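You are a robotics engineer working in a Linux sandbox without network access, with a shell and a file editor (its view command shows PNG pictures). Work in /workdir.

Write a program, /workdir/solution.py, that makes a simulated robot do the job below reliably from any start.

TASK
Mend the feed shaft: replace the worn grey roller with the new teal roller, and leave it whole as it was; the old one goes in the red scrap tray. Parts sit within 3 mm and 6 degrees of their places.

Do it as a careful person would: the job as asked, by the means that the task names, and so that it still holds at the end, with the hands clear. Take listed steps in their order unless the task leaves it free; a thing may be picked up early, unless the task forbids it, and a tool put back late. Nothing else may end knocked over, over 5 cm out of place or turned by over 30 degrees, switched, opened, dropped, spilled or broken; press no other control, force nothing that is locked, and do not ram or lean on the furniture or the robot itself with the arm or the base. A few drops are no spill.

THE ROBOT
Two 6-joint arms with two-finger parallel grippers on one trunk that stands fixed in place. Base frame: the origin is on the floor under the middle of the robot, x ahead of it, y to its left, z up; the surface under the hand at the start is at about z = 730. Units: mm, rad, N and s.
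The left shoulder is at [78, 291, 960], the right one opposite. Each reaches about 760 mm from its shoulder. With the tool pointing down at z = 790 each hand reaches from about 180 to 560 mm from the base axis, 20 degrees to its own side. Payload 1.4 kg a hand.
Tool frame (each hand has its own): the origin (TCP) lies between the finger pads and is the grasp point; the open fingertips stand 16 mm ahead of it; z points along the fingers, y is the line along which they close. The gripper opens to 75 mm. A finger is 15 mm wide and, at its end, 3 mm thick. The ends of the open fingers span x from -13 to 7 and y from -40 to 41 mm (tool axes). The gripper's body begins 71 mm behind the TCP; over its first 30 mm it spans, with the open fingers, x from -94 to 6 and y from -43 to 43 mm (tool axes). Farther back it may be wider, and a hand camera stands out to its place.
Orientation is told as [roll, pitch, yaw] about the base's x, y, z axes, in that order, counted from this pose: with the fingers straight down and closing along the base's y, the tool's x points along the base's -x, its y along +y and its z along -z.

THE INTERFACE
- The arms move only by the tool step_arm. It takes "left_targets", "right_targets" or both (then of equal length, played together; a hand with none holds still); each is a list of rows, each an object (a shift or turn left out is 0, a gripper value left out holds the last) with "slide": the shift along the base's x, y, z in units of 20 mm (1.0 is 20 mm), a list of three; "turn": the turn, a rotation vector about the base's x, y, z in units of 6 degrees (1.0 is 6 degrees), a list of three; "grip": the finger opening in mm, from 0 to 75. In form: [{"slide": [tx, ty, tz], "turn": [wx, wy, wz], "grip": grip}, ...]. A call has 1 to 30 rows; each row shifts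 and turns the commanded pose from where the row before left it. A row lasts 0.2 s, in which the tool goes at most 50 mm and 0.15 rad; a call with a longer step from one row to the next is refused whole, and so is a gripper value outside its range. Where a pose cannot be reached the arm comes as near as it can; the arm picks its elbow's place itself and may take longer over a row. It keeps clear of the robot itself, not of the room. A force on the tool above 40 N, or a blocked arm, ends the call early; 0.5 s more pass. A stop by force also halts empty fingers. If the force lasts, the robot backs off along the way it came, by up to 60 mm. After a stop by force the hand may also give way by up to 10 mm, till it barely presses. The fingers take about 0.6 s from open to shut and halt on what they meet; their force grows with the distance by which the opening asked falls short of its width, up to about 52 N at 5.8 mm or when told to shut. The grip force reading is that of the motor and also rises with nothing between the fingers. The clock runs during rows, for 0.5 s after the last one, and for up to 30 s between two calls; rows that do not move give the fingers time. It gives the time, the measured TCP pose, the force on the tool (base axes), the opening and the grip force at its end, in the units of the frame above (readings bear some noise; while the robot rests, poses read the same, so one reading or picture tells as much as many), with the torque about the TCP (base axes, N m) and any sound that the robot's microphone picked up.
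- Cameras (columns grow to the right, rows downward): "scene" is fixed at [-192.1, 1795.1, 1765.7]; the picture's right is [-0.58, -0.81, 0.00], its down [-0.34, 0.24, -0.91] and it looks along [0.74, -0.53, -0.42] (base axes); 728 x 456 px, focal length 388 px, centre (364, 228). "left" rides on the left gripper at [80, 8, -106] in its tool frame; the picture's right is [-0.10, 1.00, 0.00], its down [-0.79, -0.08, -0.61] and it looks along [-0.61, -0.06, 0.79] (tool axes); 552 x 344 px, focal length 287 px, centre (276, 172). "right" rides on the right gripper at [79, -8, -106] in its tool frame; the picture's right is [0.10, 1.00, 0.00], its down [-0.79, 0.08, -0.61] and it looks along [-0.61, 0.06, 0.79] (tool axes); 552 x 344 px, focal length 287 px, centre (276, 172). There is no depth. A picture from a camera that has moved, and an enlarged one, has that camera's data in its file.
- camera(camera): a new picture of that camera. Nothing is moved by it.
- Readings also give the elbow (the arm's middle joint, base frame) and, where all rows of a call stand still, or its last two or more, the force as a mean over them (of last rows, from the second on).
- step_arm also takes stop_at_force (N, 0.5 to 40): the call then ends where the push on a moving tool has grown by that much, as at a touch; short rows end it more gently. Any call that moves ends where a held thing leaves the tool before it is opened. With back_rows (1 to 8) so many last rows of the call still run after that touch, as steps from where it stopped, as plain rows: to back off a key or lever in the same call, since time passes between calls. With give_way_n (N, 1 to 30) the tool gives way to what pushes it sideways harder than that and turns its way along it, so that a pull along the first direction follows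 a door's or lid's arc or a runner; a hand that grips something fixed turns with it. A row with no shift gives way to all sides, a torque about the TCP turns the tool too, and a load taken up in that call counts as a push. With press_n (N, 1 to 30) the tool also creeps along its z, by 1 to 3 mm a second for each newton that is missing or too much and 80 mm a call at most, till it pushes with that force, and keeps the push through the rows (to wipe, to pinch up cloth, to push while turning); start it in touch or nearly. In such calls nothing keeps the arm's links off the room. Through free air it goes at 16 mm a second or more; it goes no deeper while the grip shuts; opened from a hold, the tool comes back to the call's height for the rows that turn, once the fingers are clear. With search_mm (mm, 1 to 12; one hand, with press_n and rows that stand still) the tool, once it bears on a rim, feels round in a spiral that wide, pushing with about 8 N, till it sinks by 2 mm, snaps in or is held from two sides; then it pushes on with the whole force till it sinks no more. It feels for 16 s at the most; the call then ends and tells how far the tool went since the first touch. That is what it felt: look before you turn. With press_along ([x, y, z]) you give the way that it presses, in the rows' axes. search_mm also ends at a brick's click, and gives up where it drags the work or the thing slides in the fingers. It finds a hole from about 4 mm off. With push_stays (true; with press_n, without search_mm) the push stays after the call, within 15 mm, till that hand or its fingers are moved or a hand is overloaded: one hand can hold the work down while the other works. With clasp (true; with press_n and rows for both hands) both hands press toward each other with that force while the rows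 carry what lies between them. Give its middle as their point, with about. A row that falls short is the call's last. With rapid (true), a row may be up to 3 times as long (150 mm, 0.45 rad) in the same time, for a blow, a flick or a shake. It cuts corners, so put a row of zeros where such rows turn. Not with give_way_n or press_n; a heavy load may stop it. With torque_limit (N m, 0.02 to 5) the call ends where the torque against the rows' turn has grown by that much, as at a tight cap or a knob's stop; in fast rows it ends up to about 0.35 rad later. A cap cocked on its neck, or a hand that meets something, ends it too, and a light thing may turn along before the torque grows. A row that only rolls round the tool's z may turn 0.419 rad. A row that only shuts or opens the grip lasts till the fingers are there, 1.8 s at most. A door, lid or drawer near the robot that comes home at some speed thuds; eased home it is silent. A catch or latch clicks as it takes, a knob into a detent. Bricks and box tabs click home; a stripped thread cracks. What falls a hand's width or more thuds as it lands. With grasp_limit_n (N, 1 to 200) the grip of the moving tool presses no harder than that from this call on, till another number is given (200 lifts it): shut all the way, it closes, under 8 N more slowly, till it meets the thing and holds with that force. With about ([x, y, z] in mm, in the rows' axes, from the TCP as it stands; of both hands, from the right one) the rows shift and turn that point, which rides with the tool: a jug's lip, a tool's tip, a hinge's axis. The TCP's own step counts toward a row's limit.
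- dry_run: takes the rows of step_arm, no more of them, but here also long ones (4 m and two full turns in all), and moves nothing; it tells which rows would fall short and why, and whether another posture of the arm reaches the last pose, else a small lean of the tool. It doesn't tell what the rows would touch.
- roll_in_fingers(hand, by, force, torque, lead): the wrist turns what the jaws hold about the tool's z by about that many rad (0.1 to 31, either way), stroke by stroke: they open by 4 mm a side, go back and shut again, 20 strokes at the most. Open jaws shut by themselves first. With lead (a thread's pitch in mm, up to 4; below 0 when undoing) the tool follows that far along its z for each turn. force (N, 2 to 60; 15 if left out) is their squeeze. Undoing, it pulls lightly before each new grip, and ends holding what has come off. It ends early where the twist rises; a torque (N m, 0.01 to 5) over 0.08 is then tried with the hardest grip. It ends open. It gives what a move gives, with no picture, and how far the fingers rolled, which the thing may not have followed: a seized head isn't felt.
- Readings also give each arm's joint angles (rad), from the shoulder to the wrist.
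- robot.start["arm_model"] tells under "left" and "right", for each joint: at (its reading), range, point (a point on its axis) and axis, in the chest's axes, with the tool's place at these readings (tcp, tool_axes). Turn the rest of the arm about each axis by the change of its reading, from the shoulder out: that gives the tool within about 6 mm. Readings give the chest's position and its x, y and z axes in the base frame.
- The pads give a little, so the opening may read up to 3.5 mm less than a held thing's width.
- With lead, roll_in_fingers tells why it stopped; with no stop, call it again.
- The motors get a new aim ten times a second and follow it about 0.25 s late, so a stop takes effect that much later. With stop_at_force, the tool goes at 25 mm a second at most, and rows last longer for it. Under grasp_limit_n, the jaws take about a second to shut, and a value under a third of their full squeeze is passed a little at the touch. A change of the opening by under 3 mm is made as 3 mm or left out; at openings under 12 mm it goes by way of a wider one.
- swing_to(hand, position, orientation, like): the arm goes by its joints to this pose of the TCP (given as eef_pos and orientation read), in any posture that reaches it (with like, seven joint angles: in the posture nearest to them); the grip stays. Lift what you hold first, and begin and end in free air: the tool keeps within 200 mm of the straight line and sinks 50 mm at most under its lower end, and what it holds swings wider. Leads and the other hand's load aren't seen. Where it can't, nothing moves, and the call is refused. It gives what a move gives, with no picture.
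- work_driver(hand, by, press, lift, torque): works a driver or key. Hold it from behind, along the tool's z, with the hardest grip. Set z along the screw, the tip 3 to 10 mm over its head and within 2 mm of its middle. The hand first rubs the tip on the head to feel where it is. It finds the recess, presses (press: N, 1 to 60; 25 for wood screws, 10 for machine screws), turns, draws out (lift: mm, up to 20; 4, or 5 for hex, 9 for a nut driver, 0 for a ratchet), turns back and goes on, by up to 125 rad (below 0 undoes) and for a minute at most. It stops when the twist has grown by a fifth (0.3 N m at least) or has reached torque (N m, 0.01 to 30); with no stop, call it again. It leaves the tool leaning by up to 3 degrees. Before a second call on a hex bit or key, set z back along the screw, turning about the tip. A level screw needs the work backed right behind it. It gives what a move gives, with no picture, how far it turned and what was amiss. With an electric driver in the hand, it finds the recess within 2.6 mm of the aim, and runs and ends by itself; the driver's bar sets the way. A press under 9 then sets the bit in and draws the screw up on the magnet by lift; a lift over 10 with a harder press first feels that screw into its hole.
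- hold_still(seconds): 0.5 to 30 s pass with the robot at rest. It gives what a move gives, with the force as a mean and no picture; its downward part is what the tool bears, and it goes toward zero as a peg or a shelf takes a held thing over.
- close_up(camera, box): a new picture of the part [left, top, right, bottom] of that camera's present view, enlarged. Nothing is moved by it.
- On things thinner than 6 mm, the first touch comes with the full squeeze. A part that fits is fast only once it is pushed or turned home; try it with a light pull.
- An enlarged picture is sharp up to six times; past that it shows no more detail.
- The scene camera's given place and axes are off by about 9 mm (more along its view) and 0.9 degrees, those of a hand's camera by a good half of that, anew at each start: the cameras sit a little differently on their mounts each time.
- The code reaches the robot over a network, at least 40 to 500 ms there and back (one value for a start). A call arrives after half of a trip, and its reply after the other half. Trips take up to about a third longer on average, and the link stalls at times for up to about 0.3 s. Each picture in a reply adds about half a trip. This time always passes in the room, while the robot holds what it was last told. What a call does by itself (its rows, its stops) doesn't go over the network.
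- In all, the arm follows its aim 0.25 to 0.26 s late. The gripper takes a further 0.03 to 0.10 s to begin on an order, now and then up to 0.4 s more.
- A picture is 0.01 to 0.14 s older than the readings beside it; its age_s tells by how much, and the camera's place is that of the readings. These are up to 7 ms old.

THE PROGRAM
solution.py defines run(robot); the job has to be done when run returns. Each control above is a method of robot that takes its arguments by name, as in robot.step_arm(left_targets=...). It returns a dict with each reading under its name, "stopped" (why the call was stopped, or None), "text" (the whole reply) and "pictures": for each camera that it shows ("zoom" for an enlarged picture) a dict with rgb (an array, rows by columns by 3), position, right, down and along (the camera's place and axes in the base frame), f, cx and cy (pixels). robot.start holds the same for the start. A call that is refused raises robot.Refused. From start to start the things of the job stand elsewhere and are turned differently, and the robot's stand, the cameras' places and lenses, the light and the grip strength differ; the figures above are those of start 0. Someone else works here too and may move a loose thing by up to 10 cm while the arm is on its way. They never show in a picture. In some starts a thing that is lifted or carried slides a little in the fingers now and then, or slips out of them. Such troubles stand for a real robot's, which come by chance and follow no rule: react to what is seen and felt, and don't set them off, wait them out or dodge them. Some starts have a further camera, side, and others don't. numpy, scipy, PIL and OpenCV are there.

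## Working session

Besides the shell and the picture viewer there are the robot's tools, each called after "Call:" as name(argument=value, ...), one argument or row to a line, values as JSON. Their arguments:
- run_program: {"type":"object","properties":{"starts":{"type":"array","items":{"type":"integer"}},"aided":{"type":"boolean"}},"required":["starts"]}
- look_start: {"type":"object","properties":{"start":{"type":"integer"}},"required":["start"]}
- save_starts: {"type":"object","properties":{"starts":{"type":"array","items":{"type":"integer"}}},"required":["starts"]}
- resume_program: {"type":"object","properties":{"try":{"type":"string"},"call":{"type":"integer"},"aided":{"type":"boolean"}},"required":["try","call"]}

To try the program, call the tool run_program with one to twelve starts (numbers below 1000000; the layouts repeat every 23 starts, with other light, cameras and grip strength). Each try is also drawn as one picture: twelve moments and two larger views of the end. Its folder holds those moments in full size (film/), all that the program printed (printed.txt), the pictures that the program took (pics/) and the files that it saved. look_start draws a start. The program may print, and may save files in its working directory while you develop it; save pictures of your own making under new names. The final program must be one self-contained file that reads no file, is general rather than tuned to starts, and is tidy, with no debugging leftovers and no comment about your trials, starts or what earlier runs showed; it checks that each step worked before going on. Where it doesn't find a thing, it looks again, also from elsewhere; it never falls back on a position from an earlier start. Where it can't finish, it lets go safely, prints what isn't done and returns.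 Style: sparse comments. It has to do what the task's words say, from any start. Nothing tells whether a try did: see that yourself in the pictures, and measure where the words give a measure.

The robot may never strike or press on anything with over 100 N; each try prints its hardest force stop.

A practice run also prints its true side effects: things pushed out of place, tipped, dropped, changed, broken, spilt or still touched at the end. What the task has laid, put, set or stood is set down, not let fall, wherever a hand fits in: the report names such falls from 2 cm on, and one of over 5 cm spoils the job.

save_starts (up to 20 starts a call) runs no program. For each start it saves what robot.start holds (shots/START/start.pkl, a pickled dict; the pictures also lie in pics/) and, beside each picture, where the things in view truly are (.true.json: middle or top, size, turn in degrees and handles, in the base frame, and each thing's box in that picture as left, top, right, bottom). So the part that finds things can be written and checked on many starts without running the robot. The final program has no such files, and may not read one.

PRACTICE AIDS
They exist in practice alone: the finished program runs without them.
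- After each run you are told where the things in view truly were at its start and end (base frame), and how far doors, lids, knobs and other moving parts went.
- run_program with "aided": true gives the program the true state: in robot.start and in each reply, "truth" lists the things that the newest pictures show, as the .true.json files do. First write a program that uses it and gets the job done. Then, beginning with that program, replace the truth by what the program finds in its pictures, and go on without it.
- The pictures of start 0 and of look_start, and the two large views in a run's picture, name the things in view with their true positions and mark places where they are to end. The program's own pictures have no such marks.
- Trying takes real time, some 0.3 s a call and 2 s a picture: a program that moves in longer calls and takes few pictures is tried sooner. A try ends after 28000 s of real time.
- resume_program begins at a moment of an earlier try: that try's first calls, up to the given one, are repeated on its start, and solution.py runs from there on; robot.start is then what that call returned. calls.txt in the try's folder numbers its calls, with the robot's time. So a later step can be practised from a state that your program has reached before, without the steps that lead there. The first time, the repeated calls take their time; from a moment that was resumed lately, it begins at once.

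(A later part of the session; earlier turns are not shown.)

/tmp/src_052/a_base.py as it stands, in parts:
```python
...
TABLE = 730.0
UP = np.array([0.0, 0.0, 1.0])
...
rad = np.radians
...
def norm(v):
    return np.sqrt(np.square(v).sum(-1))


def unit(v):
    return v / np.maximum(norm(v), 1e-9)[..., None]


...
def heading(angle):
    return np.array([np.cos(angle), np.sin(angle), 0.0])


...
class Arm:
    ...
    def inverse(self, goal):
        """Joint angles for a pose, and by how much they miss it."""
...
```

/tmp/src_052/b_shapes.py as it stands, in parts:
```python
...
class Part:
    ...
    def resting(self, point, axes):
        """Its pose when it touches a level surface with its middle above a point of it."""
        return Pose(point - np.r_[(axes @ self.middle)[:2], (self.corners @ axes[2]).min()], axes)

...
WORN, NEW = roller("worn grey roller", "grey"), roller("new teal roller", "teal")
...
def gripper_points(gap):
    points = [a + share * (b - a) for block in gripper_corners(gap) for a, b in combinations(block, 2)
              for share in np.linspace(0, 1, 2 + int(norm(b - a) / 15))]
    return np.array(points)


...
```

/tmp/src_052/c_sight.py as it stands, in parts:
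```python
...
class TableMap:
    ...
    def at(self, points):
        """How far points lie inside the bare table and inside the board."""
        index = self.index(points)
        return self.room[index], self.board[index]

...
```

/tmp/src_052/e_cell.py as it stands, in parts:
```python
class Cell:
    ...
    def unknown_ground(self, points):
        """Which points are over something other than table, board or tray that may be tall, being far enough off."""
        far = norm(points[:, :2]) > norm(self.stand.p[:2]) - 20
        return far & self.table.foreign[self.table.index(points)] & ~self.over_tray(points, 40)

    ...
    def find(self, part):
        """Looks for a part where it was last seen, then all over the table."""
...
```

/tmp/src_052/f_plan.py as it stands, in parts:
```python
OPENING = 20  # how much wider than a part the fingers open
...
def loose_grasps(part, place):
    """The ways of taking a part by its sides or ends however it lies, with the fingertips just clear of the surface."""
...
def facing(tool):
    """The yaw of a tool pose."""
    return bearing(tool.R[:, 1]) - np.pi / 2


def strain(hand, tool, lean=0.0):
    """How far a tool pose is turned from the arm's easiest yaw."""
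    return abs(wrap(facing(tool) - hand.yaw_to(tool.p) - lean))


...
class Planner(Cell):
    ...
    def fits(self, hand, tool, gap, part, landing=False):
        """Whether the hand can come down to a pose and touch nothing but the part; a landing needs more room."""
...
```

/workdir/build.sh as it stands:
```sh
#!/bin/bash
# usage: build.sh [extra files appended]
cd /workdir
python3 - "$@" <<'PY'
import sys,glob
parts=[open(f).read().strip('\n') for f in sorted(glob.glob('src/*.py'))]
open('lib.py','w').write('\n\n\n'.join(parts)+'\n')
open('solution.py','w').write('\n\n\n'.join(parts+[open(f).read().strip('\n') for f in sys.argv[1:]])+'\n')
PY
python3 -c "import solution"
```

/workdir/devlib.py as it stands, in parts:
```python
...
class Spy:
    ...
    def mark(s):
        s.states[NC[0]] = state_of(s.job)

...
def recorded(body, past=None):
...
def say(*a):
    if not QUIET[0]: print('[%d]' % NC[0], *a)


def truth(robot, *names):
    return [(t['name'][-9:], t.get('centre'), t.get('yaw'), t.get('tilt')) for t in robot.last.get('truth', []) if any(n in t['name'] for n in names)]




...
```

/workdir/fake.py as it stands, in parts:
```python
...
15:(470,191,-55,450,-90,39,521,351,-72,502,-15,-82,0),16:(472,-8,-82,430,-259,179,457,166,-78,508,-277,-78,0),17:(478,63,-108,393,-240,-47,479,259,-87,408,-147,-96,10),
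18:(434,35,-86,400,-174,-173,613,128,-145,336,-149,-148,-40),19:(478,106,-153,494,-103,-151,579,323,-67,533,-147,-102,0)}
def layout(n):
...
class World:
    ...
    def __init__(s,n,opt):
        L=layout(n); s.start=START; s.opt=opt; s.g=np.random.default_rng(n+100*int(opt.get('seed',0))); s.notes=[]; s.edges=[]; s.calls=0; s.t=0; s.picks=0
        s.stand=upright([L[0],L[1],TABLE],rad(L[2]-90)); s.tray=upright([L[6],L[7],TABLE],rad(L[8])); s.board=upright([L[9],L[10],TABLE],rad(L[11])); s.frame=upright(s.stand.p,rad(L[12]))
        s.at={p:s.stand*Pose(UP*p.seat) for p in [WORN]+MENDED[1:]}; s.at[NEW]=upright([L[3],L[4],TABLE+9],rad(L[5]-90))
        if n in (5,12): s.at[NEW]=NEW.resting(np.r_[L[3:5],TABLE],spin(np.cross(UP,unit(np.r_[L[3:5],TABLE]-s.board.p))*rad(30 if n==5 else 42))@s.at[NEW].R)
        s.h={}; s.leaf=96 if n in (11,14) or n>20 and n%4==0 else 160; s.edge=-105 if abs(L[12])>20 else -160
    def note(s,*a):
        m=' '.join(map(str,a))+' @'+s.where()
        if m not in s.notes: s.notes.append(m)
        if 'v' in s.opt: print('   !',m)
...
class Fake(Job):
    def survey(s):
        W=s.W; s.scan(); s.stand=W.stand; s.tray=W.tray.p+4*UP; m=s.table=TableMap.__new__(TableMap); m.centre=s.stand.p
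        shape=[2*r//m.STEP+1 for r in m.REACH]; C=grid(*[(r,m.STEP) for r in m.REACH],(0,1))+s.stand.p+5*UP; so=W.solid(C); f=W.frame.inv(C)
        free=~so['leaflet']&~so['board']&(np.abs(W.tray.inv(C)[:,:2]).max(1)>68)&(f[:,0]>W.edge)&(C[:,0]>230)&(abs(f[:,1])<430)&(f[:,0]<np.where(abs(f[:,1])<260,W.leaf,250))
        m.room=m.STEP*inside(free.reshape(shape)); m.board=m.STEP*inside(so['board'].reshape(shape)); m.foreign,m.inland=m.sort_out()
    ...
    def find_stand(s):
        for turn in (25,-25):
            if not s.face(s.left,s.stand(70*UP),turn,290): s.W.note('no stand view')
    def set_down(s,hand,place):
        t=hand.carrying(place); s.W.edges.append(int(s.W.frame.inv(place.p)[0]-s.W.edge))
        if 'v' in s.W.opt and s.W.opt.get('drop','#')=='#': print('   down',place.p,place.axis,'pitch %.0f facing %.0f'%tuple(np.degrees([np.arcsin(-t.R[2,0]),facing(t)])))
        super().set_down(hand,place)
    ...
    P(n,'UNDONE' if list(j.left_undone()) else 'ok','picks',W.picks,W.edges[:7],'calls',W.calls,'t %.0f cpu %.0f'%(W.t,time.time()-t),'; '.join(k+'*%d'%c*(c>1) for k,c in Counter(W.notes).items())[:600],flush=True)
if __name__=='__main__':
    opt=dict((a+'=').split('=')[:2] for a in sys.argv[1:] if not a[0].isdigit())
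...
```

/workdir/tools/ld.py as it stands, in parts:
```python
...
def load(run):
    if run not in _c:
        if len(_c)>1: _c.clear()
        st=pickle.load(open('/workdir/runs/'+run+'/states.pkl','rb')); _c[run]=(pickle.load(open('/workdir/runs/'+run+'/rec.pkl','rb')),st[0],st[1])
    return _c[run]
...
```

View /workdir/v/a.png

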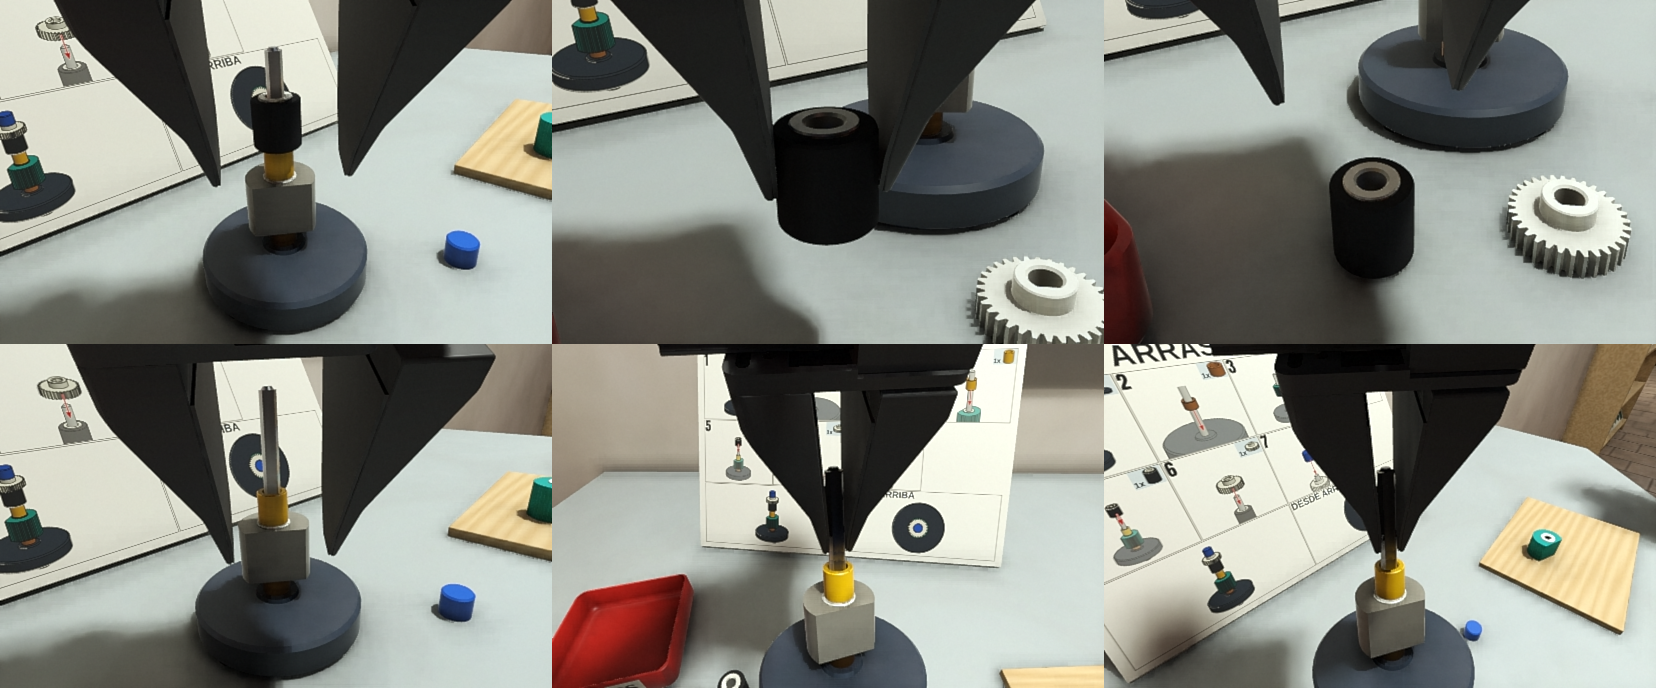

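```bash
cd /workdir && sed -n 1,225p src/b_shapes.py; ls runs/052_start20/pics | grep png | tr '\n' ' '
```

```text
# edges, the outlines to rely on: s sides, b bottom, t top, n near rim, c corners of the flat, o mouth of a bore
Solid = namedtuple("Solid", "radius low high edges colour bevels flat", defaults=(None, (0, 0), np.inf))
ROUND_BORE, KEYED_BORE = Solid(4.3, 0, 0, "o"), Solid(4.3, 0, 0, "o", flat=3.3)


@dataclass(eq=False)
class Part:
    name: str
    solids: list
    seat: float  # height of its lower end above the table when on the shaft
    hold: float  # height of the fingertips on it
    pitch: float = rad(30)
    reversible: bool = True

    def __post_init__(self):
        self.body = self.solids[0]
        self.colour = next(solid.colour for solid in self.solids if solid.colour)
        self.length = max(solid.high for solid in self.solids)
        self.middle = UP * self.length / 2
        self.flatted = self.body.flat < self.body.radius
        self.keyed = any(solid.flat < solid.radius for solid in self.solids)

    @cached_property
    def corners(self):
        return corners_of(self.solids)

    def resting(self, point, axes):
        """Its pose when it touches a level surface with its middle above a point of it."""
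        return Pose(point - np.r_[(axes @ self.middle)[:2], (self.corners @ axes[2]).min()], axes)

    def foot(self, pose):
        """The point below its middle, level with its lowest corner."""
        return np.r_[pose(self.middle)[:2], pose(self.corners)[:, 2].min()]

    def pinched(self, held, gap):
        """Its pose in the tool's frame once the pads have squared and centred it."""
        across = held.R[1]
        by_flat = self.flatted and gap < self.body.radius + self.body.flat + 1
        square = across * ([0, 0, 1] if abs(across[2]) > 0.7 else [1, 0, 0] if by_flat else [1, 1, 0])
        held = Pose(held(self.middle), held.R @ swing(unit(square), across)) * Pose(-self.middle)
        extent = held(self.corners)[:, 1]
        return held - np.array([0, extent.max() + extent.min(), 0]) / 2

    def rests(self):
        """The ways in which it can be turned when it lies still."""
        turns = [spin(UP * yaw) for yaw in rad(np.arange(0, 360, 15))]
        ends = [np.eye(3)] + [spin([np.pi, 0, 0])] * (not self.reversible)
        sides = [spin([0, -np.pi / 2, 0])] + [spin([0, np.pi / 2, 0])] * self.flatted
        return (turns if self.flatted else ends) + [turn @ side for side in sides for turn in turns]


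def bored(solids, bore):
    return solids + [bore, bore._replace(low=solids[-1].high, high=solids[-1].high)]


def roller(name, colour):
    solids = [Solid(18, 0.5, 29.5, "sbtnc", colour, flat=10), Solid(8.4, 29.5, 30, "t", None, (0, 0.4))]
    return Part(name, bored(solids, KEYED_BORE), 30, 11, rad(36))


WORN, NEW = roller("worn grey roller", "grey"), roller("new teal roller", "teal")
SPACER = Part("spacer", bored([Solid(7.5, 0, 16, "sbt", "yellow", (0.3, 0.5))], ROUND_BORE), 60, 4)
FEED = Part("feed roller", bored([Solid(12, 0.7, 25.3, "sbt", "black", (0.9, 0.9)),
                                  Solid(8, 25.3, 26, "tn", None, (0, 0.4))], ROUND_BORE), 76, 8)
GEAR = Part("gear", bored([Solid(16.9, 0, 8, "s"), Solid(8, 8, 14, "sbtn", "grey", (0, 0.4))], KEYED_BORE),
            102, 2, reversible=False)
CAP = Part("cap", [Solid(8.5, 0, 14, "sbt", "blue", (0.3, 1.2)), ROUND_BORE], 117, 3, reversible=False)
MENDED = [NEW, SPACER, FEED, GEAR, CAP]
TEETH, FIRST_GAP = 32, rad(-1.5)  # the gear's teeth, and where a gap lies from its key

BOARD, BASE_TOP, SHAFT_TOP = 9.0, 18.0, 124.0
THREADED = SHAFT_TOP - 12
STAND = [Solid(45, 2, BASE_TOP, "st", "dark", (0, 2.5)), Solid(11, BASE_TOP, 20, ""), Solid(7.5, 20, 30, "")]

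# a finger's corners as (x, thickness, z) in tool axes
FINGER_EDGES = [[(5.3, 0, 16), (-5.4, 0, 16), (-19.5, 0, -0.6), (-34.3, 0, -26.2)],
                [(5.3, 0, 16), (5.7, 2.66, 16), (5.85, 7.57, -11.5), (5.8, 19.1, -38.6)]]
FINGER_BLOCKS = [[(6, 3, 16), (-6, 3, 16), (-20, 5, 0), (6, 8, -12), (-38, 14, -27), (6, 15, -27)],
                 [(-38, 14, -27), (6, 15, -27), (-95, 20, -49), (6, 38, -52), (-95, 38, -60)]]
TIP = np.array([5.5, 0, 16])
CAMERA_BLOCK = [(x, y, z) for x, z in ((0, -100), (0, -130), (96, -88), (96, -124)) for y in (-24, 24)]
PALM = [(x, y, z) for x in (-95, 8) for y in (-45, 45) for z in (-100, -61)]


def assembly(parts):
    """The stand with these parts on its shaft."""
    solids = [s._replace(low=s.low + part.seat, high=s.high + part.seat)
              for part in parts for s in part.solids if s.edges != "o"]
    bare = solids[-1].high if solids else STAND[-1].high
    return STAND + solids + [Solid(4, bare, SHAFT_TOP - 1.5, "st", flat=3)] * (bare < SHAFT_TOP)


def unkeyed(solids):
    """The same solids without the outlines that depend on their turn."""
    return [solid._replace(edges="") if solid.flat < solid.radius else solid for solid in solids]


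@lru_cache(None)
def section(solid):
    """Points round a solid's cross-section and the outward normals there."""
    corner = np.arccos(min(solid.flat / solid.radius, 1))
    angle = np.linspace(corner, 2 * np.pi - corner, 180)
    normals = np.c_[np.cos(angle), np.sin(angle), 0 * angle]
    rim = solid.radius * normals
    if corner:
        rim = np.vstack([rim, np.linspace(rim[-1], rim[0], 70)])
        normals = np.vstack([normals, np.tile([1.0, 0, 0], (70, 1))])
    return rim, normals


def corners_of(solids):
    return np.vstack([section(solid)[0][::5] + z * UP for solid in solids for z in (solid.low, solid.high)])


def solid_edges(solid, eye, step):
    rim, normals = section(solid)
    along = normals[:, [1, 0, 2]] * [-1, 1, 0]
    ahead = ((eye - rim) * normals).sum(1)
    facing = ahead > 0
    turning = facing != np.roll(facing, 1)
    usable = np.arange(len(rim)) % max(1, round(step * 29 / solid.radius)) == 0
    if solid.edges == "o":
        out = UP if solid.high else -UP
        above = eye @ out - solid.high
        usable &= above > 0.2 * norm(eye)
        key = norm(rim) < solid.radius - 0.01
        mouth, sunk = usable & ~key, usable & (key | (above > ahead))
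        points = np.vstack([(rim + 0.7 * normals)[mouth], (rim - 0.7 * out)[sunk]]) + solid.high * UP
        return points, np.vstack([along[mouth], along[sunk]])
    usable[(np.flatnonzero(turning)[:, None] + np.arange(-4, 4)) % len(rim)] = False
    lines = turning & ("s" in solid.edges)
    if "c" in solid.edges:
        lines[[0, 180]] |= facing[[0, 180]]
    low, high = solid.low + solid.bevels[0] + 0.7, solid.high - solid.bevels[1] - 0.7
    points = [(rim[lines, None] + np.arange(low, high, step)[:, None] * UP).reshape(-1, 3)]
    tangents = [np.tile(UP, (len(points[0]), 1))]
    for mark, height, sign, bevel in zip("bt", (solid.low, solid.high), (-1, 1), solid.bevels):
        above = sign * (eye[2] - height)
        keep = usable & (mark in solid.edges) & ((facing != (above > 0)) | (above > 0) & ("n" in solid.edges))
        inner = ((ahead + above > 0) != (above > 0))[:, None]
        points.append((rim + height * UP - bevel * np.where(inner, normals, sign * UP))[keep])
        tangents.append(along[keep])
    return np.vstack(points), np.vstack(tangents)


def in_sight(points, eye, solid, solids):
    """Which points of one solid the others leave visible."""
    others = [other[:3] for other in solids if other is not solid and "o" not in (solid.edges, other.edges)]
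    radius, low, high = np.reshape(others, (-1, 3)).T[..., None]
    way = eye - points
    ends = (np.array([low + 0.3, high - 0.3]) - points[:, 2]) / (way[:, 2] + 1e-9)
    first, last = np.maximum(ends.min(0), 0), ends.max(0)
    nearest = -(points * way)[:, :2].sum(1) / (way[:, :2] ** 2).sum(1)
    at = points[:, :2] + np.clip(nearest, first, np.maximum(first, last))[..., None] * way[:, :2]
    return ~((last > first) & (norm(at) < radius + 0.5)).any(0)


def outline(solids, eye, step):
    """Points on the visible edges of stacked cylinders, and the tangents there."""
    points, tangents = [np.zeros((0, 3))], [np.zeros((0, 3))]
    for solid in solids:
        if solid.edges:
            marks, along = solid_edges(solid, eye, step)
            seen = in_sight(marks, eye, solid, solids)
            points.append(marks[seen])
            tangents.append(along[seen])
    return np.vstack(points), np.vstack(tangents)


def patches(solids, eye):
    """For each coloured solid, its colour and visible points on its surface."""
    for solid in solids:
        if solid.colour:
            radius = min(solid.radius, solid.flat)
            ring = radius * np.array([heading(bearing(eye) + a) for a in (-0.6, 0, 0.6, -1.6, 1.6)])
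            points = np.vstack([ring[:3] + UP * (solid.low + k * (solid.high - solid.low)) for k in (0.3, 0.7)]
                               + [0.85 * ring + UP * solid.high])
            points = points[in_sight(points, eye, solid, solids)]
            if len(points):
                yield solid.colour, points


def finger_outline(gap, eye, _step):
    points, tangents = [], []
    for side in (-1, 1):
        for corners in FINGER_EDGES[int(side * eye[1] > gap / 2 - 8):]:
            corners = (np.array(corners) + [0, gap / 2, 0]) * [1, side, 1]
            for a, b in zip(corners, corners[1:]):
                share = np.linspace(0.15, 0.85, 2 + int(norm(b - a) / 3))[:, None]
                points.append(a + share * (b - a))
                tangents.append(unit(b - a) + 0 * share)
    return np.vstack(points), np.vstack(tangents)


def gripper_corners(gap):
    blocks = [np.array(CAMERA_BLOCK), np.array(PALM) * [1, 1 + gap / 112, 1]]
    for block in map(np.array, FINGER_BLOCKS):
        block = np.vstack([block, block * [1, 0, 1]]) + [0, gap / 2, 0]
        blocks += [block, block * [1, -1, 1]]
    return blocks


def gripper_blocks(pose, gap):
    """The gripper as convex blocks, its camera first, each given by its bounding planes."""
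    return [ConvexHull(pose(block)).equations for block in gripper_corners(gap)]


@lru_cache(None)
def gripper_points(gap):
    points = [a + share * (b - a) for block in gripper_corners(gap) for a, b in combinations(block, 2)
              for share in np.linspace(0, 1, 2 + int(norm(b - a) / 15))]
    return np.array(points)


def tip_at(point, yaw, pitch):
    """The tool pose that puts the lowest corners of the fingers on either side of a point."""
    axes = attitude(yaw, pitch)
    return Pose(point - axes @ TIP, axes)


def looking_at(point, distance, yaw, pitch, ahead):
    """The tool pose whose camera has a point at that distance, and at an angle ahead of where the fingers point."""
    axes = attitude(yaw, pitch)
    return Pose(point - distance * attitude(yaw, pitch + ahead)[:, 2] - axes @ CAMERA, axes)
000_left.png 000_right.png 000_scene.png 000_side.png 004_left.png 006_left.png 009_left.png 013_right.png 015_right.png 018_right.png 022_zoom.png 025_zoom.png 027_zoom.png 031_zoom.png 034_zoom.png 036_zoom.png 039_zoom.png 042_zoom.png 044_zoom.png 050_zoom.png 059_zoom.png 082_zoom.png 088_zoom.png 092_zoom.png 101_zoom.png 109_zoom.png 113_zoom.png 122_zoom.png 128_zoom.png 131_zoom.png 140_zoom.png 146_zoom.png 148_left.png 152_zoom.png 162_zoom.png 164_zoom.png 171_left.png 175_zoom.png 182_zoom.png 184_zoom.png 190_zoom.png 194_zoom.png 201_left.png 202_zoom.png 204_zoom.png 206_zoom.png 209_zoom.png 211_zoom.png 213_zoom.png 217_zoom.png 223_zoom.png 228_zoom.png 230_zoom.png 232_zoom.png 233_zoom.png 236_zoom.png 237_zoom.png 243_zoom.png 247_zoom.png 253_zoom.png 258_zoom.png 260_zoom.png 262_zoom.png 263_zoom.png 266_zoom.png 267_zoom.png 273_zoom.png 277_zoom.png 283_zoom.png 288_zoom.png 290_zoom.png 292_zoom.png 293_zoom.png 296_zoom.png 297_zoom.png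 304_zoom.png 307_left.png 308_zoom.png 310_zoom.png 313_zoom.png 322_zoom.png 326_zoom.png 328_zoom.png 330_zoom.png 331_zoom.png 334_zoom.png 335_zoom.png 339_zoom.png 344_zoom.png 350_zoom.png 354_zoom.png 356_zoom.png 359_zoom.png 360_zoom.png 363_zoom.png 364_zoom.png 369_zoom.png 370_zoom.png 377_zoom.png 380_left.png 381_zoom.png 384_zoom.png 386_left.png 
```

```bash
cd /workdir && for s in 20 21 22 45 68 91; do python3 -c "
import json,sys,glob
seen=set()
for f in glob.glob('/workdir/shots/$s/pics/*.true.json'):
    d=json.load(open(f))
    if isinstance(d,dict): d=next(v for v in d.values() if isinstance(v,list))
    for t in d:
        if t['name'] not in seen: seen.add(t['name']); print($s, {k:v for k,v in t.items() if k not in ('box','handles')})
" 2>&1 | grep -E "teal|board|stand|Error" | cut -c1-220; done
```

```text
20 {'name': 'feed shaft stand', 'centre': [436.0, 214.0, 792.0], 'size': [90.0, 90.0, 124.0], 'yaw': -95.0, 'tilt': 0, 'foot_top_z': [730.0, 854.0]}
20 {'name': 'new teal roller', 'centre': [545.0, -151.0, 754.0], 'size': [36.0, 28.0, 30.0], 'yaw': -41.0, 'tilt': 0, 'foot_top_z': [739.0, 769.0]}
20 {'name': 'roller board', 'centre': [460.0, -125.0, 734.0], 'size': [200.0, 160.0, 9.0], 'yaw': -78.0, 'tilt': 0, 'foot_top_z': [730.0, 739.0]}
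21 {'name': 'feed shaft stand', 'centre': [486.0, 103.0, 792.0], 'size': [90.0, 90.0, 124.0], 'yaw': -87.0, 'tilt': 0, 'foot_top_z': [730.0, 854.0]}
21 {'name': 'new teal roller', 'centre': [397.0, -107.0, 754.0], 'size': [36.0, 28.0, 30.0], 'yaw': 5.0, 'tilt': 0, 'foot_top_z': [739.0, 769.0]}
21 {'name': 'roller board', 'centre': [405.0, -180.0, 734.0], 'size': [200.0, 160.0, 9.0], 'yaw': -98.0, 'tilt': 0, 'foot_top_z': [730.0, 739.0]}
22 {'name': 'feed shaft stand', 'centre': [409.0, 12.0, 792.0], 'size': [90.0, 90.0, 124.0], 'yaw': 12.0, 'tilt': 0, 'foot_top_z': [730.0, 854.0]}
22 {'name': 'new teal roller', 'centre': [679.0, -191.0, 745.0], 'size': [36.0, 28.0, 30.0], 'yaw': -128.0, 'tilt': 90, 'foot_top_z': [723.0, 768.0]}
22 {'name': 'roller board', 'centre': [594.0, -89.0, 734.0], 'size': [200.0, 160.0, 9.0], 'yaw': -38.0, 'tilt': 0, 'foot_top_z': [730.0, 739.0]}
45 {'name': 'feed shaft stand', 'centre': [409.0, 12.0, 792.0], 'size': [90.0, 90.0, 124.0], 'yaw': 12.0, 'tilt': 0, 'foot_top_z': [730.0, 854.0]}
45 {'name': 'new teal roller', 'centre': [679.0, -191.0, 745.0], 'size': [36.0, 28.0, 30.0], 'yaw': -128.0, 'tilt': 90, 'foot_top_z': [723.0, 768.0]}
45 {'name': 'roller board', 'centre': [594.0, -89.0, 734.0], 'size': [200.0, 160.0, 9.0], 'yaw': -38.0, 'tilt': 0, 'foot_top_z': [730.0, 739.0]}
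68 {'name': 'feed shaft stand', 'centre': [409.0, 12.0, 792.0], 'size': [90.0, 90.0, 124.0], 'yaw': 12.0, 'tilt': 0, 'foot_top_z': [730.0, 854.0]}
68 {'name': 'new teal roller', 'centre': [679.0, -191.0, 745.0], 'size': [36.0, 28.0, 30.0], 'yaw': -128.0, 'tilt': 90, 'foot_top_z': [723.0, 768.0]}
68 {'name': 'roller board', 'centre': [594.0, -89.0, 734.0], 'size': [200.0, 160.0, 9.0], 'yaw': -38.0, 'tilt': 0, 'foot_top_z': [730.0, 739.0]}
91 {'name': 'feed shaft stand', 'centre': [409.0, 12.0, 792.0], 'size': [90.0, 90.0, 124.0], 'yaw': 12.0, 'tilt': 0, 'foot_top_z': [730.0, 854.0]}
91 {'name': 'new teal roller', 'centre': [679.0, -191.0, 745.0], 'size': [36.0, 28.0, 30.0], 'yaw': -128.0, 'tilt': 90, 'foot_top_z': [723.0, 768.0]}
91 {'name': 'roller board', 'centre': [594.0, -89.0, 734.0], 'size': [200.0, 160.0, 9.0], 'yaw': -38.0, 'tilt': 0, 'foot_top_z': [730.0, 739.0]}
```

```bash
cd /workdir && ls runs/052_start22/pics | grep png | tr '\n' ' ' | cut -c1-900; python3 - <<'PY'
import cv2,numpy as np,glob,json
fs=sorted(glob.glob('/workdir/runs/052_start22/pics/*.png'))
out=[]
for f in fs:
    im=cv2.imread(f); hsv=cv2.cvtColor(im,cv2.COLOR_BGR2HSV)
    m=((hsv[...,0]>75)&(hsv[...,0]<100)&(hsv[...,1]>120)).sum()
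    out.append((m,f))
out.sort(reverse=True)
print([(m,f[-13:]) for m,f in out[:8]])
pick=[f for m,f in out[:4]]+[f for f in fs if 'right' in f][1:3]
ims=[cv2.resize(cv2.imread(f),(552,344))[::-1,::-1] for f in pick]
cv2.imwrite('/workdir/v/a.png',np.vstack([np.hstack(ims[k:k+3]) for k in (0,3)]))
print(pick)
PY
```

```text
000_left.png 000_right.png 000_scene.png 000_side.png 003_left.png 006_left.png 009_left.png 013_right.png 015_right.png 018_right.png 022_zoom.png 025_zoom.png 027_zoom.png 031_zoom.png 034_zoom.png 036_zoom.png 039_zoom.png 041_zoom.png 047_zoom.png 059_zoom.png 080_zoom.png 086_zoom.png 090_zoom.png 099_zoom.png 105_zoom.png 108_zoom.png 120_zoom.png 126_zoom.png 129_zoom.png 141_zoom.png 149_zoom.png 151_left.png 154_zoom.png 162_zoom.png 165_zoom.png 172_left.png 178_left.png 179_zoom.png 182_zoom.png 188_left.png 189_zoom.png 191_zoom.png 198_left.png 199_zoom.png 201_zoom.png 208_left.png 209_zoom.png 211_zoom.png 218_left.png 219_zoom.png 221_zoom.png 227_left.png 228_zoom.png 231_zoom.png 237_left.png 238_zoom.png 240_zoom.png 247_left.png 248_zoom.png 250_zoom.png 256_left.png 257_zoom.png 260_zoom.png 266_left.png 267_zoom.png 269_zoom.png 276_left.png 277_zoom.png 279_zoom.pn
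[(np.int64(10364), '/039_zoom.png'), (np.int64(9188), '/041_zoom.png'), (np.int64(1256), '/162_zoom.png'), (np.int64(1236), '/141_zoom.png'), (np.int64(709), '/191_zoom.png'), (np.int64(613), '/269_zoom.png'), (np.int64(521), '/240_zoom.png'), (np.int64(305), '/009_left.png')]
['/workdir/runs/052_start22/pics/039_zoom.png', '/workdir/runs/052_start22/pics/041_zoom.png', '/workdir/runs/052_start22/pics/162_zoom.png', '/workdir/runs/052_start22/pics/141_zoom.png', '/workdir/runs/052_start22/pics/013_right.png', '/workdir/runs/052_start22/pics/015_right.png']
```

View /workdir/v/a.png

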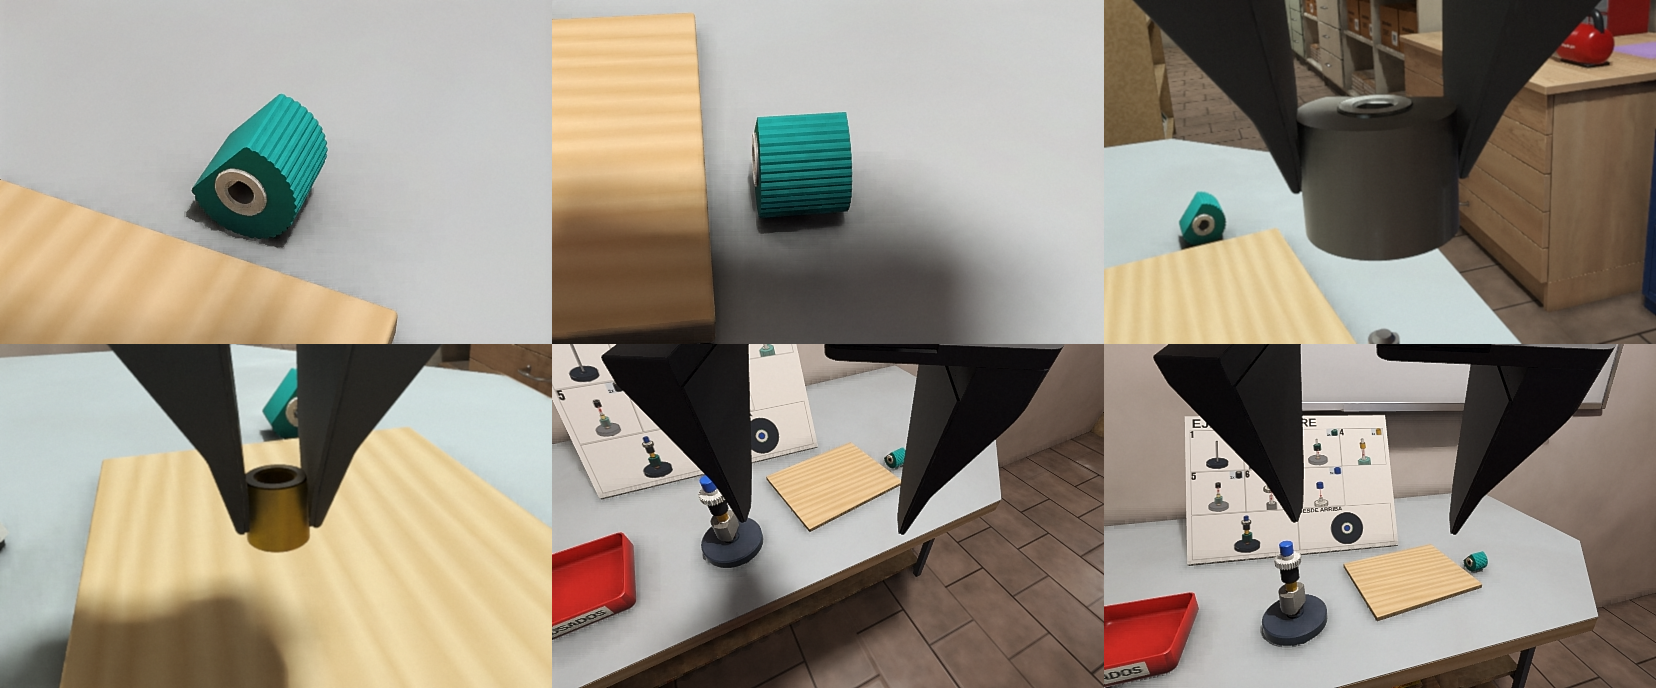

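```bash
cd /workdir && python3 - <<'PY'
s=open('fake.py').read()
s=s.replace("19:(478,106,-153,494,-103,-151,579,323,-67,533,-147,-102,0)}","19:(478,106,-153,494,-103,-151,579,323,-67,533,-147,-102,0),\n20:(436,214,-95,545,-151,-41,412,361,-86,460,-125,-78,0),21:(486,103,-87,397,-107,5,431,275,-111,405,-180,-98,-10),22:(409,12,12,680.7,-188.8,0,278,164,-44,594,-89,-38,40)}")
s=s.replace("        s.h={}; s.leaf","        if n==22: a=heading(rad(-38)); x=unit(UP+heading(rad(52))); s.at[NEW]=NEW.resting(np.r_[L[3:5],TABLE],np.c_[x,np.cross(a,x),a])\n        s.h={}; s.leaf")
s=s.replace("n>20 and n%4==0","n>22 and n%4==0")
s=s.replace("""s.W.note('no stand view')
""","""s.W.note('no stand view')
        return [None]
    def flat_turn(s,view,roller): return 0.
""")
open('fake.py','w').write(s)
PY
python3 fake.py 20-22 v 2>&1 | cut -c1-260 | tail -60; sed -n '/^def recognise/,/^def tooth/p' src/c_sight.py | head -90
```

```text
   down [436. 116. 730.] [-0. -0.  1.] pitch 30 facing -16
   down [506. 116. 730.] [0. 0. 1.] pitch 30 facing -22
   down [380. 130. 730.] [-0.  0.  1.] pitch 30 facing -28
   down [450.  60. 730.] [0. 0. 1.] pitch 30 facing -32
pick right new teal roller [ 545. -151.  739.] [0. 0. 1.] yaw -131 pitch 36 facing 49 strain 32
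   down [506.  32. 730.] [-0.  0.  1.] pitch 36 facing 7
pick left new teal roller [506.  32. 730.] [-0.  0.  1.] yaw -173 pitch 36 facing -4 strain 27
pick left spacer [450.  60. 730.] [0. 0. 1.] yaw 168 pitch 30 facing -32 strain 0
pick left feed roller [380. 130. 730.] [0. 0. 1.] yaw 172 pitch 30 facing -28 strain 0
pick left gear [506. 116. 730.] [0. 0. 1.] yaw 173 pitch 30 facing -22 strain 0
pick left cap [436. 116. 730.] [0. 0. 1.] yaw -176 pitch 30 facing -16 strain 10
20 ok picks 11 [160, 230, 104, 174, 230] calls 220 t 457 cpu 9 
   down [430.  19. 730.] [0. 0. 1.] pitch 30 facing -37
   down [486.  -9. 730.] [ 0. -0.  1.] pitch 30 facing -26
   down [402. 131. 730.] [0. 0. 1.] pitch 30 facing -26
   down [388.  61. 730.] [0. 0. 1.] pitch 30 facing -36
pick right new teal roller [ 397. -107.  739.] [0. 0. 1.] yaw -85 pitch 36 facing 75 strain 46
   down [430. -37. 730.] [-0. -0.  1.] pitch 36 facing 15
pick right new teal roller [430. -37. 730.] [-0. -0.  1.] yaw -145 pitch 36 facing 57 strain 22
pick left spacer [388.  61. 730.] [0. 0. 1.] yaw -176 pitch 30 facing -36 strain 0
pick left feed roller [402. 131. 730.] [0. 0. 1.] yaw -166 pitch 30 facing -26 strain 0
pick left gear [486.  -9. 730.] [ 0. -0.  1.] yaw -161 pitch 30 facing -26 strain 10
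pick left cap [430.  19. 730.] [0. 0. 1.] yaw -177 pitch 30 facing -37 strain 0
21 ok picks 11 [119, 179, 72, 70, 129] calls 219 t 446 cpu 8 
   down [423. 110. 730.] [-0. -0.  1.] pitch 30 facing -18
   down [339.  68. 730.] [0. 0. 1.] pitch 30 facing -40
   down [535. -58. 739.] [0. 0. 1.] pitch 30 facing -57
   down [ 423. -114.  730.] [-0. -0.  1.] pitch 30 facing -49
pick right new teal roller [ 668.9 -179.6  748. ] [ 0.8 -0.6  0. ] yaw 97 pitch 45 facing 52 strain 42
   down [ 581.5 -102.4  757. ] [ 0.6 -0.8 -0. ] pitch 25 facing 39
pick right new teal roller [ 581.5 -102.4  757. ] [ 0.6 -0.8  0. ] yaw 130 pitch 45 facing 39 strain 20
   down [ 581.5 -102.4  757. ] [ 0.6 -0.8  0. ] pitch 25 facing 39
pick right new teal roller [ 581.5 -102.4  757. ] [ 0.6 -0.8  0. ] yaw 128 pitch 45 facing 39 strain 20
   down [ 581.5 -102.4  757. ] [ 0.6 -0.8  0. ] pitch 25 facing 39
pick right new teal roller [ 581.5 -102.4  757. ] [ 0.6 -0.8  0. ] yaw 129 pitch 45 facing 39 strain 20
   down [ 581.5 -102.4  757. ] [ 0.6 -0.8  0. ] pitch 25 facing 39
pick right new teal roller [ 581.5 -102.4  757. ] [ 0.6 -0.8  0. ] yaw 130 pitch 45 facing 39 strain 20
   down [ 581.5 -102.4  757. ] [ 0.6 -0.8  0. ] pitch 25 facing 39
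Setback: the new teal roller can't be taken the right way round
pick left new teal roller [ 581.5 -102.4  757. ] [ 0.6 -0.8  0. ] yaw 128 pitch 52 facing -51 strain 13
   down [408.9 183.1 762.6] [ 0.  -0.2 -1. ] pitch -26 facing -89
pick left new teal roller [409. 180. 730.] [ 0. -0.  1.] yaw -88 pitch -10 facing -68 strain 49
   down [269. 306. 730.] [0. 0. 1.] pitch -10 facing -58
pick left new teal roller [269. 306. 730.] [0. 0. 1.] yaw -78 pitch -25 facing 82 strain 79
   down [269. 334. 730.] [0. 0. 1.] pitch -25 facing 49
pick left new teal roller [269. 334. 730.] [0. 0. 1.] yaw -111 pitch -10 facing -51 strain 60
   down [283. 334. 730.] [-0. -0.  1.] pitch -10 facing 49
pick left new teal roller [283. 334. 730.] [-0. -0.  1.] yaw -11 pitch -10 facing 79 strain 69
   down [269. 306. 730.] [-0.  0.  1.] pitch -10 facing 62
Setback: the new teal roller can't be taken the right way round
pick left new teal roller [269. 306. 730.] [-0.  0.  1.] yaw -28 pitch -10 facing 62 strain 59
   down [283. 334. 730.] [-0.  0.  1.] pitch -10 facing 59
pick left new teal roller [283. 334. 730.] [-0.  0.  1.] yaw -31 pitch -10 facing 59 strain 49
   down [269. 306. 730.] [-0.  0.  1.] pitch -10 facing 62
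pick left new teal roller [269. 306. 730.] [-0.  0.  1.] yaw -28 pitch -10 facing 62 strain 59
   down [283. 334. 730.] [-0.  0.  1.] pitch -10 facing 59
pick left new teal roller [283. 334. 730.] [-0.  0.  1.] yaw -31 pitch -10 facing 59 strain 49
Setback: too many
   down [311.  26. 730.] [0. 0. 1.] pitch -10 facing -87
22 UNDONE picks 19 [178, 87, 156, 34, 163, 163, 163] calls 298 t 620 cpu 44 
def recognise(views, part, point):
    """The pose of a part that lies near a point in any way, or None."""
    guesses = []
    for axes in part.rests():
        poses = [hunt(view, part.solids, Pose(point, axes) * Pose(-part.middle), 20) for view in views]
        guesses.append((sum(match(view, part.solids, pose)[0] for view, pose in zip(views, poses)), poses))
    fits = [(agree(views, part, poses, 0.003), 0.25) for _, poses in sorted(guesses, key=lambda g: -g[0])[:8]]
    if part.colour != "grey":
        for pose in poses_by_silhouette(views, part, point):
            found = agree(views, part, [hunt(view, part.solids, pose, 3) for view in views], 0.15)
            fits.append((found, 0.33 if found and 0.19 < abs(found.pose.axis[2]) < 0.98 else 0.45))
    fits = [(found.count * (found.quality - doubt), found.pose)
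            for found, doubt in fits if found and found.quality > 0.42]
    return max(fits, key=lambda item: item[0])[1] if fits else None


def best_turn(views, solids, poses):
    """The turn about its axis that best fits a keyed thing, given its pose in each view."""
    return max(rad(np.arange(0, 360, 5)),
               key=lambda turn: sum(match(view, solids, pose.turned(turn))[0] for view, pose in zip(views, poses)))


def key_turn(view, pose):
    """How far the gear is turned from a pose, going by the straight side of its dark bore."""
    cells = (grid((6, 0.1), (6, 0.1), (0, 1)) + (GEAR.length - 0.5) * UP).reshape(121, 121, 3)
    shade = view.sample(view.smooth, view.project(pose(cells))).mean(-1)
    labels = cv2.connectedComponents(np.uint8(shade <= np.percentile(shade, [15, 70]) @ [0.6, 0.4]))[1]
    bore = cells[labels == labels[60, 60]]

    def flatness(turn):
        extents = (bore - bore.mean(0)) @ heading(turn)
        return np.exp(4 * extents - 5 * extents.max()).sum()

    return max(rad(np.arange(360)), key=flatness)


def tooth_phase(view, pose):
```

```bash
cd /workdir && cat > /tmp/d22.py <<'PY'
import sys; sys.argv=['x']
exec(open('/workdir/fake.py').read().replace("if __name__=='__main__':","if 0:"))
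W=World(22,{}); j=W.job=Fake(W); j.W=W; j.survey(); src=W.at[NEW]; j.places[NEW]=src
h=j.right
print(h.arm.points, h.arm.low, h.arm.high)
for g in loose_grasps(NEW,src):
    t=src*g.tool
    if strain(h,t)<rad(80):
        q,m=h.arm.inverse(t); q2,m2=h.arm.inverse(t+60*UP); P=t(gripper_points(round(g.width+OPENING)))
        print('facing %.0f pitch %.0f'%tuple(np.degrees([facing(t),np.arcsin(-t.R[2,0])])),'miss %.1f %.1f'%(m,m2),np.round(q,2).tolist(),'up elbow %.2f'%q2[2],'low %.1f'%(P[:,2].min()-TABLE),j.fits(h,t,g.width+OPENING,NEW))
PY
python3 /tmp/d22.py; sed -n '/^class TableMap/,$p' src/c_sight.py
```

```text
[[  60.  -300.1  919.2]
 [  74.4 -286.3  960.1]
 [ 128.5 -234.6 1213.3]
 [ 310.2  -61.1 1236.6]
 [ 339.   -33.6 1162.8]
 [ 310.4  -60.6 1127.3]] [-2.6 -1.5  0.  -1.5  0.  -2.1] [3.  2.1 3.1 1.5 3.1 2.1]
facing -38 pitch 52 miss 0.0 0.0 [0.32, 1.34, 0.74, 0.44, 2.29, 0.75] up elbow 0.70 low 2.0 False
facing -38 pitch 45 miss 0.0 4.7 [0.3, 1.53, 0.3, 0.79, 2.19, 0.79] up elbow 0.29 low 8.8 False
facing -38 pitch 36 miss 28.7 32.3 [0.26, 1.6, 0.09, 1.03, 2.06, 0.82] up elbow 0.03 low 8.8 False
facing -38 pitch 25 miss 55.2 47.7 [0.22, 1.61, 0.03, 1.2, 1.9, 0.83] up elbow 0.73 low 9.1 False
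facing -38 pitch 10 miss 87.0 99.8 [0.16, 1.28, 0.69, 1.0, 1.7, 0.82] up elbow 0.57 low 10.0 False
facing -38 pitch -10 miss 142.5 130.9 [0.1, 1.38, 0.53, 1.28, 1.46, 0.75] up elbow 0.53 low 10.0 False
facing -38 pitch -25 miss 157.5 151.2 [0.06, 1.41, 0.53, 1.29, 1.32, 0.66] up elbow 0.53 low 9.1 False
facing 52 pitch 52 miss 0.0 0.0 [0.04, 1.26, 0.93, 0.26, 0.93, -0.63] up elbow 0.91 low 2.0 True
facing 52 pitch 45 miss 0.0 0.0 [0.07, 1.35, 0.68, 0.53, 1.02, -0.67] up elbow 0.60 low 8.8 True
facing 52 pitch 36 miss 50.2 23.4 [0.1, 1.38, 0.53, 0.76, 1.13, -0.7] up elbow 0.03 low 8.8 False
facing 52 pitch 25 miss 50.2 44.9 [0.14, 1.61, 0.03, 1.17, 1.27, -0.72] up elbow 0.72 low 9.1 False
facing 52 pitch 10 miss 87.7 100.1 [0.19, 1.28, 0.69, 0.99, 1.46, -0.71] up elbow 0.56 low 10.0 False
facing 52 pitch -10 miss 146.2 134.9 [0.25, 1.38, 0.53, 1.28, 1.67, -0.64] up elbow 0.53 low 10.0 False
facing 52 pitch -25 miss 162.5 156.7 [0.28, 1.4, 0.53, 1.29, 1.79, -0.57] up elbow 0.53 low 9.1 False
class TableMap:
    """Where there is bare table, and where the wooden board lies."""
    REACH, STEP = (360, 520), 4
    WOOD = (0.16, -0.27)  # its red and blue against green, relative to the table's

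    def __init__(self, views, stand):
        self.centre = stand.p
        cells = self.cells()
        apart = norm(cells - stand.p)
        looks, bare, wood = np.zeros([3, *apart.shape])
        for view in views:
            steep = unit(cells - view.camera.p)[..., 2] < -0.3
            seen = view.shows(cells, margin=4) & (apart > 62) & steep
            pixels = view.project(cells)
            logs = np.log(view.sample(view.smooth, pixels) + 12)
            tint = logs[..., ::2] - logs[..., 1:2]
            sample = tint[seen & (apart < 220) & (norm(tint) < 0.2)]
            if len(sample) > 200:
                tint -= np.median(sample, 0)
                looks += seen
                bare += seen & (norm(tint) < 0.15) & (view.sample(view.texture, pixels) < 140)
                wood += seen & (norm(tint - self.WOOD) < 0.1)
        labels = cv2.connectedComponents(np.uint8((bare > 0.6 * looks) | (apart <= 70)), connectivity=4)[1]
        self.room = self.STEP * inside(labels == labels[self.index(stand.p)])
        self.board = self.STEP * inside(self.board_in(wood > 0.5 * looks))
        self.foreign, self.inland = self.sort_out()

    def cells(self):
        cells = grid(*[(reach, self.STEP) for reach in self.REACH], (0, 1)) + self.centre
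        return cells.reshape(2 * self.REACH[0] // self.STEP + 1, -1, 3)

    def board_in(self, mask):
        """The mask's biggest patch with its gaps filled, if it is about as big as the board."""
        mask = cv2.morphologyEx(np.uint8(mask), cv2.MORPH_OPEN, np.ones((4, 4), np.uint8))
        contours, filled = cv2.findContours(mask, cv2.RETR_EXTERNAL, cv2.CHAIN_APPROX_SIMPLE)[0], 0 * mask
        for patch in sorted(contours, key=cv2.contourArea)[-1:]:
            if 10000 < cv2.contourArea(cv2.convexHull(patch)) * self.STEP ** 2 < 42000:
                cv2.fillConvexPoly(filled, cv2.convexHull(patch), 1)
        return filled > 0

    def index(self, points):
        index = np.clip((points - self.centre)[..., :2] + self.REACH, 0, 2 * np.array(self.REACH)) / self.STEP
        return tuple(np.moveaxis(np.round(index).astype(int), -1, 0))

    def at(self, points):
        """How far points lie inside the bare table and inside the board."""
        index = self.index(points)
        return self.room[index], self.board[index]

    def sort_out(self):
        """Which cells hold something other than table or board, and how far each is from the table's near edge."""
        cells = self.cells()
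        beyond = np.max([self.at(cells * share) for share in np.linspace(0.4, 0.97, 20)], (0, 1)) > 8
        neither = (self.room < 4) & (self.board < -24)
        return neither & beyond, self.STEP * inside(~neither | beyond)
```

```bash
cd /workdir && cat > exp3.py <<'PY'
def body(c):
    c.survey(); c.find(NEW); src = c.places[NEW]
    say('teal', src(NEW.middle), 'axis', src.axis, 'flat', src.R[:, 0], truth(c.left.robot, 'teal'))
    h = c.right
    for g in loose_grasps(NEW, src):
        t = src * g.tool
        if strain(h, t) < rad(80) and h.arm.inverse(t)[1] < 1:
            P = t(gripper_points(round(g.width + OPENING))); room, board = c.table.at(P); z = P[:, 2] - TABLE
            say('facing %.0f pitch %.0f' % tuple(np.degrees([facing(t), np.arcsin(-t.R[2, 0])])), 'elbow %.2f %.2f' % (h.arm.inverse(t)[0][2], h.arm.inverse(t + 60 * UP)[0][2]),
                'low %.1f' % z.min(), 'board', ((board > 0) & (z < 6)).sum(), 'unk', (c.unknown_ground(P) & (norm(P[:, :2]) > norm(t.p[:2]) + 70)).sum(), c.fits(h, t, g.width + OPENING, NEW))
    c.left.robot.mark()


run = recorded(body)
PY
./build.sh devlib.py exp3.py; cat /tmp/post.sh
```

```text
#!/bin/bash
# post.sh NNN: makes log.txt the printed.txt of that batch
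for d in /workdir/runs/$1_*; do [ -f $d/log.txt ] && cp $d/log.txt $d/printed.txt; done
```

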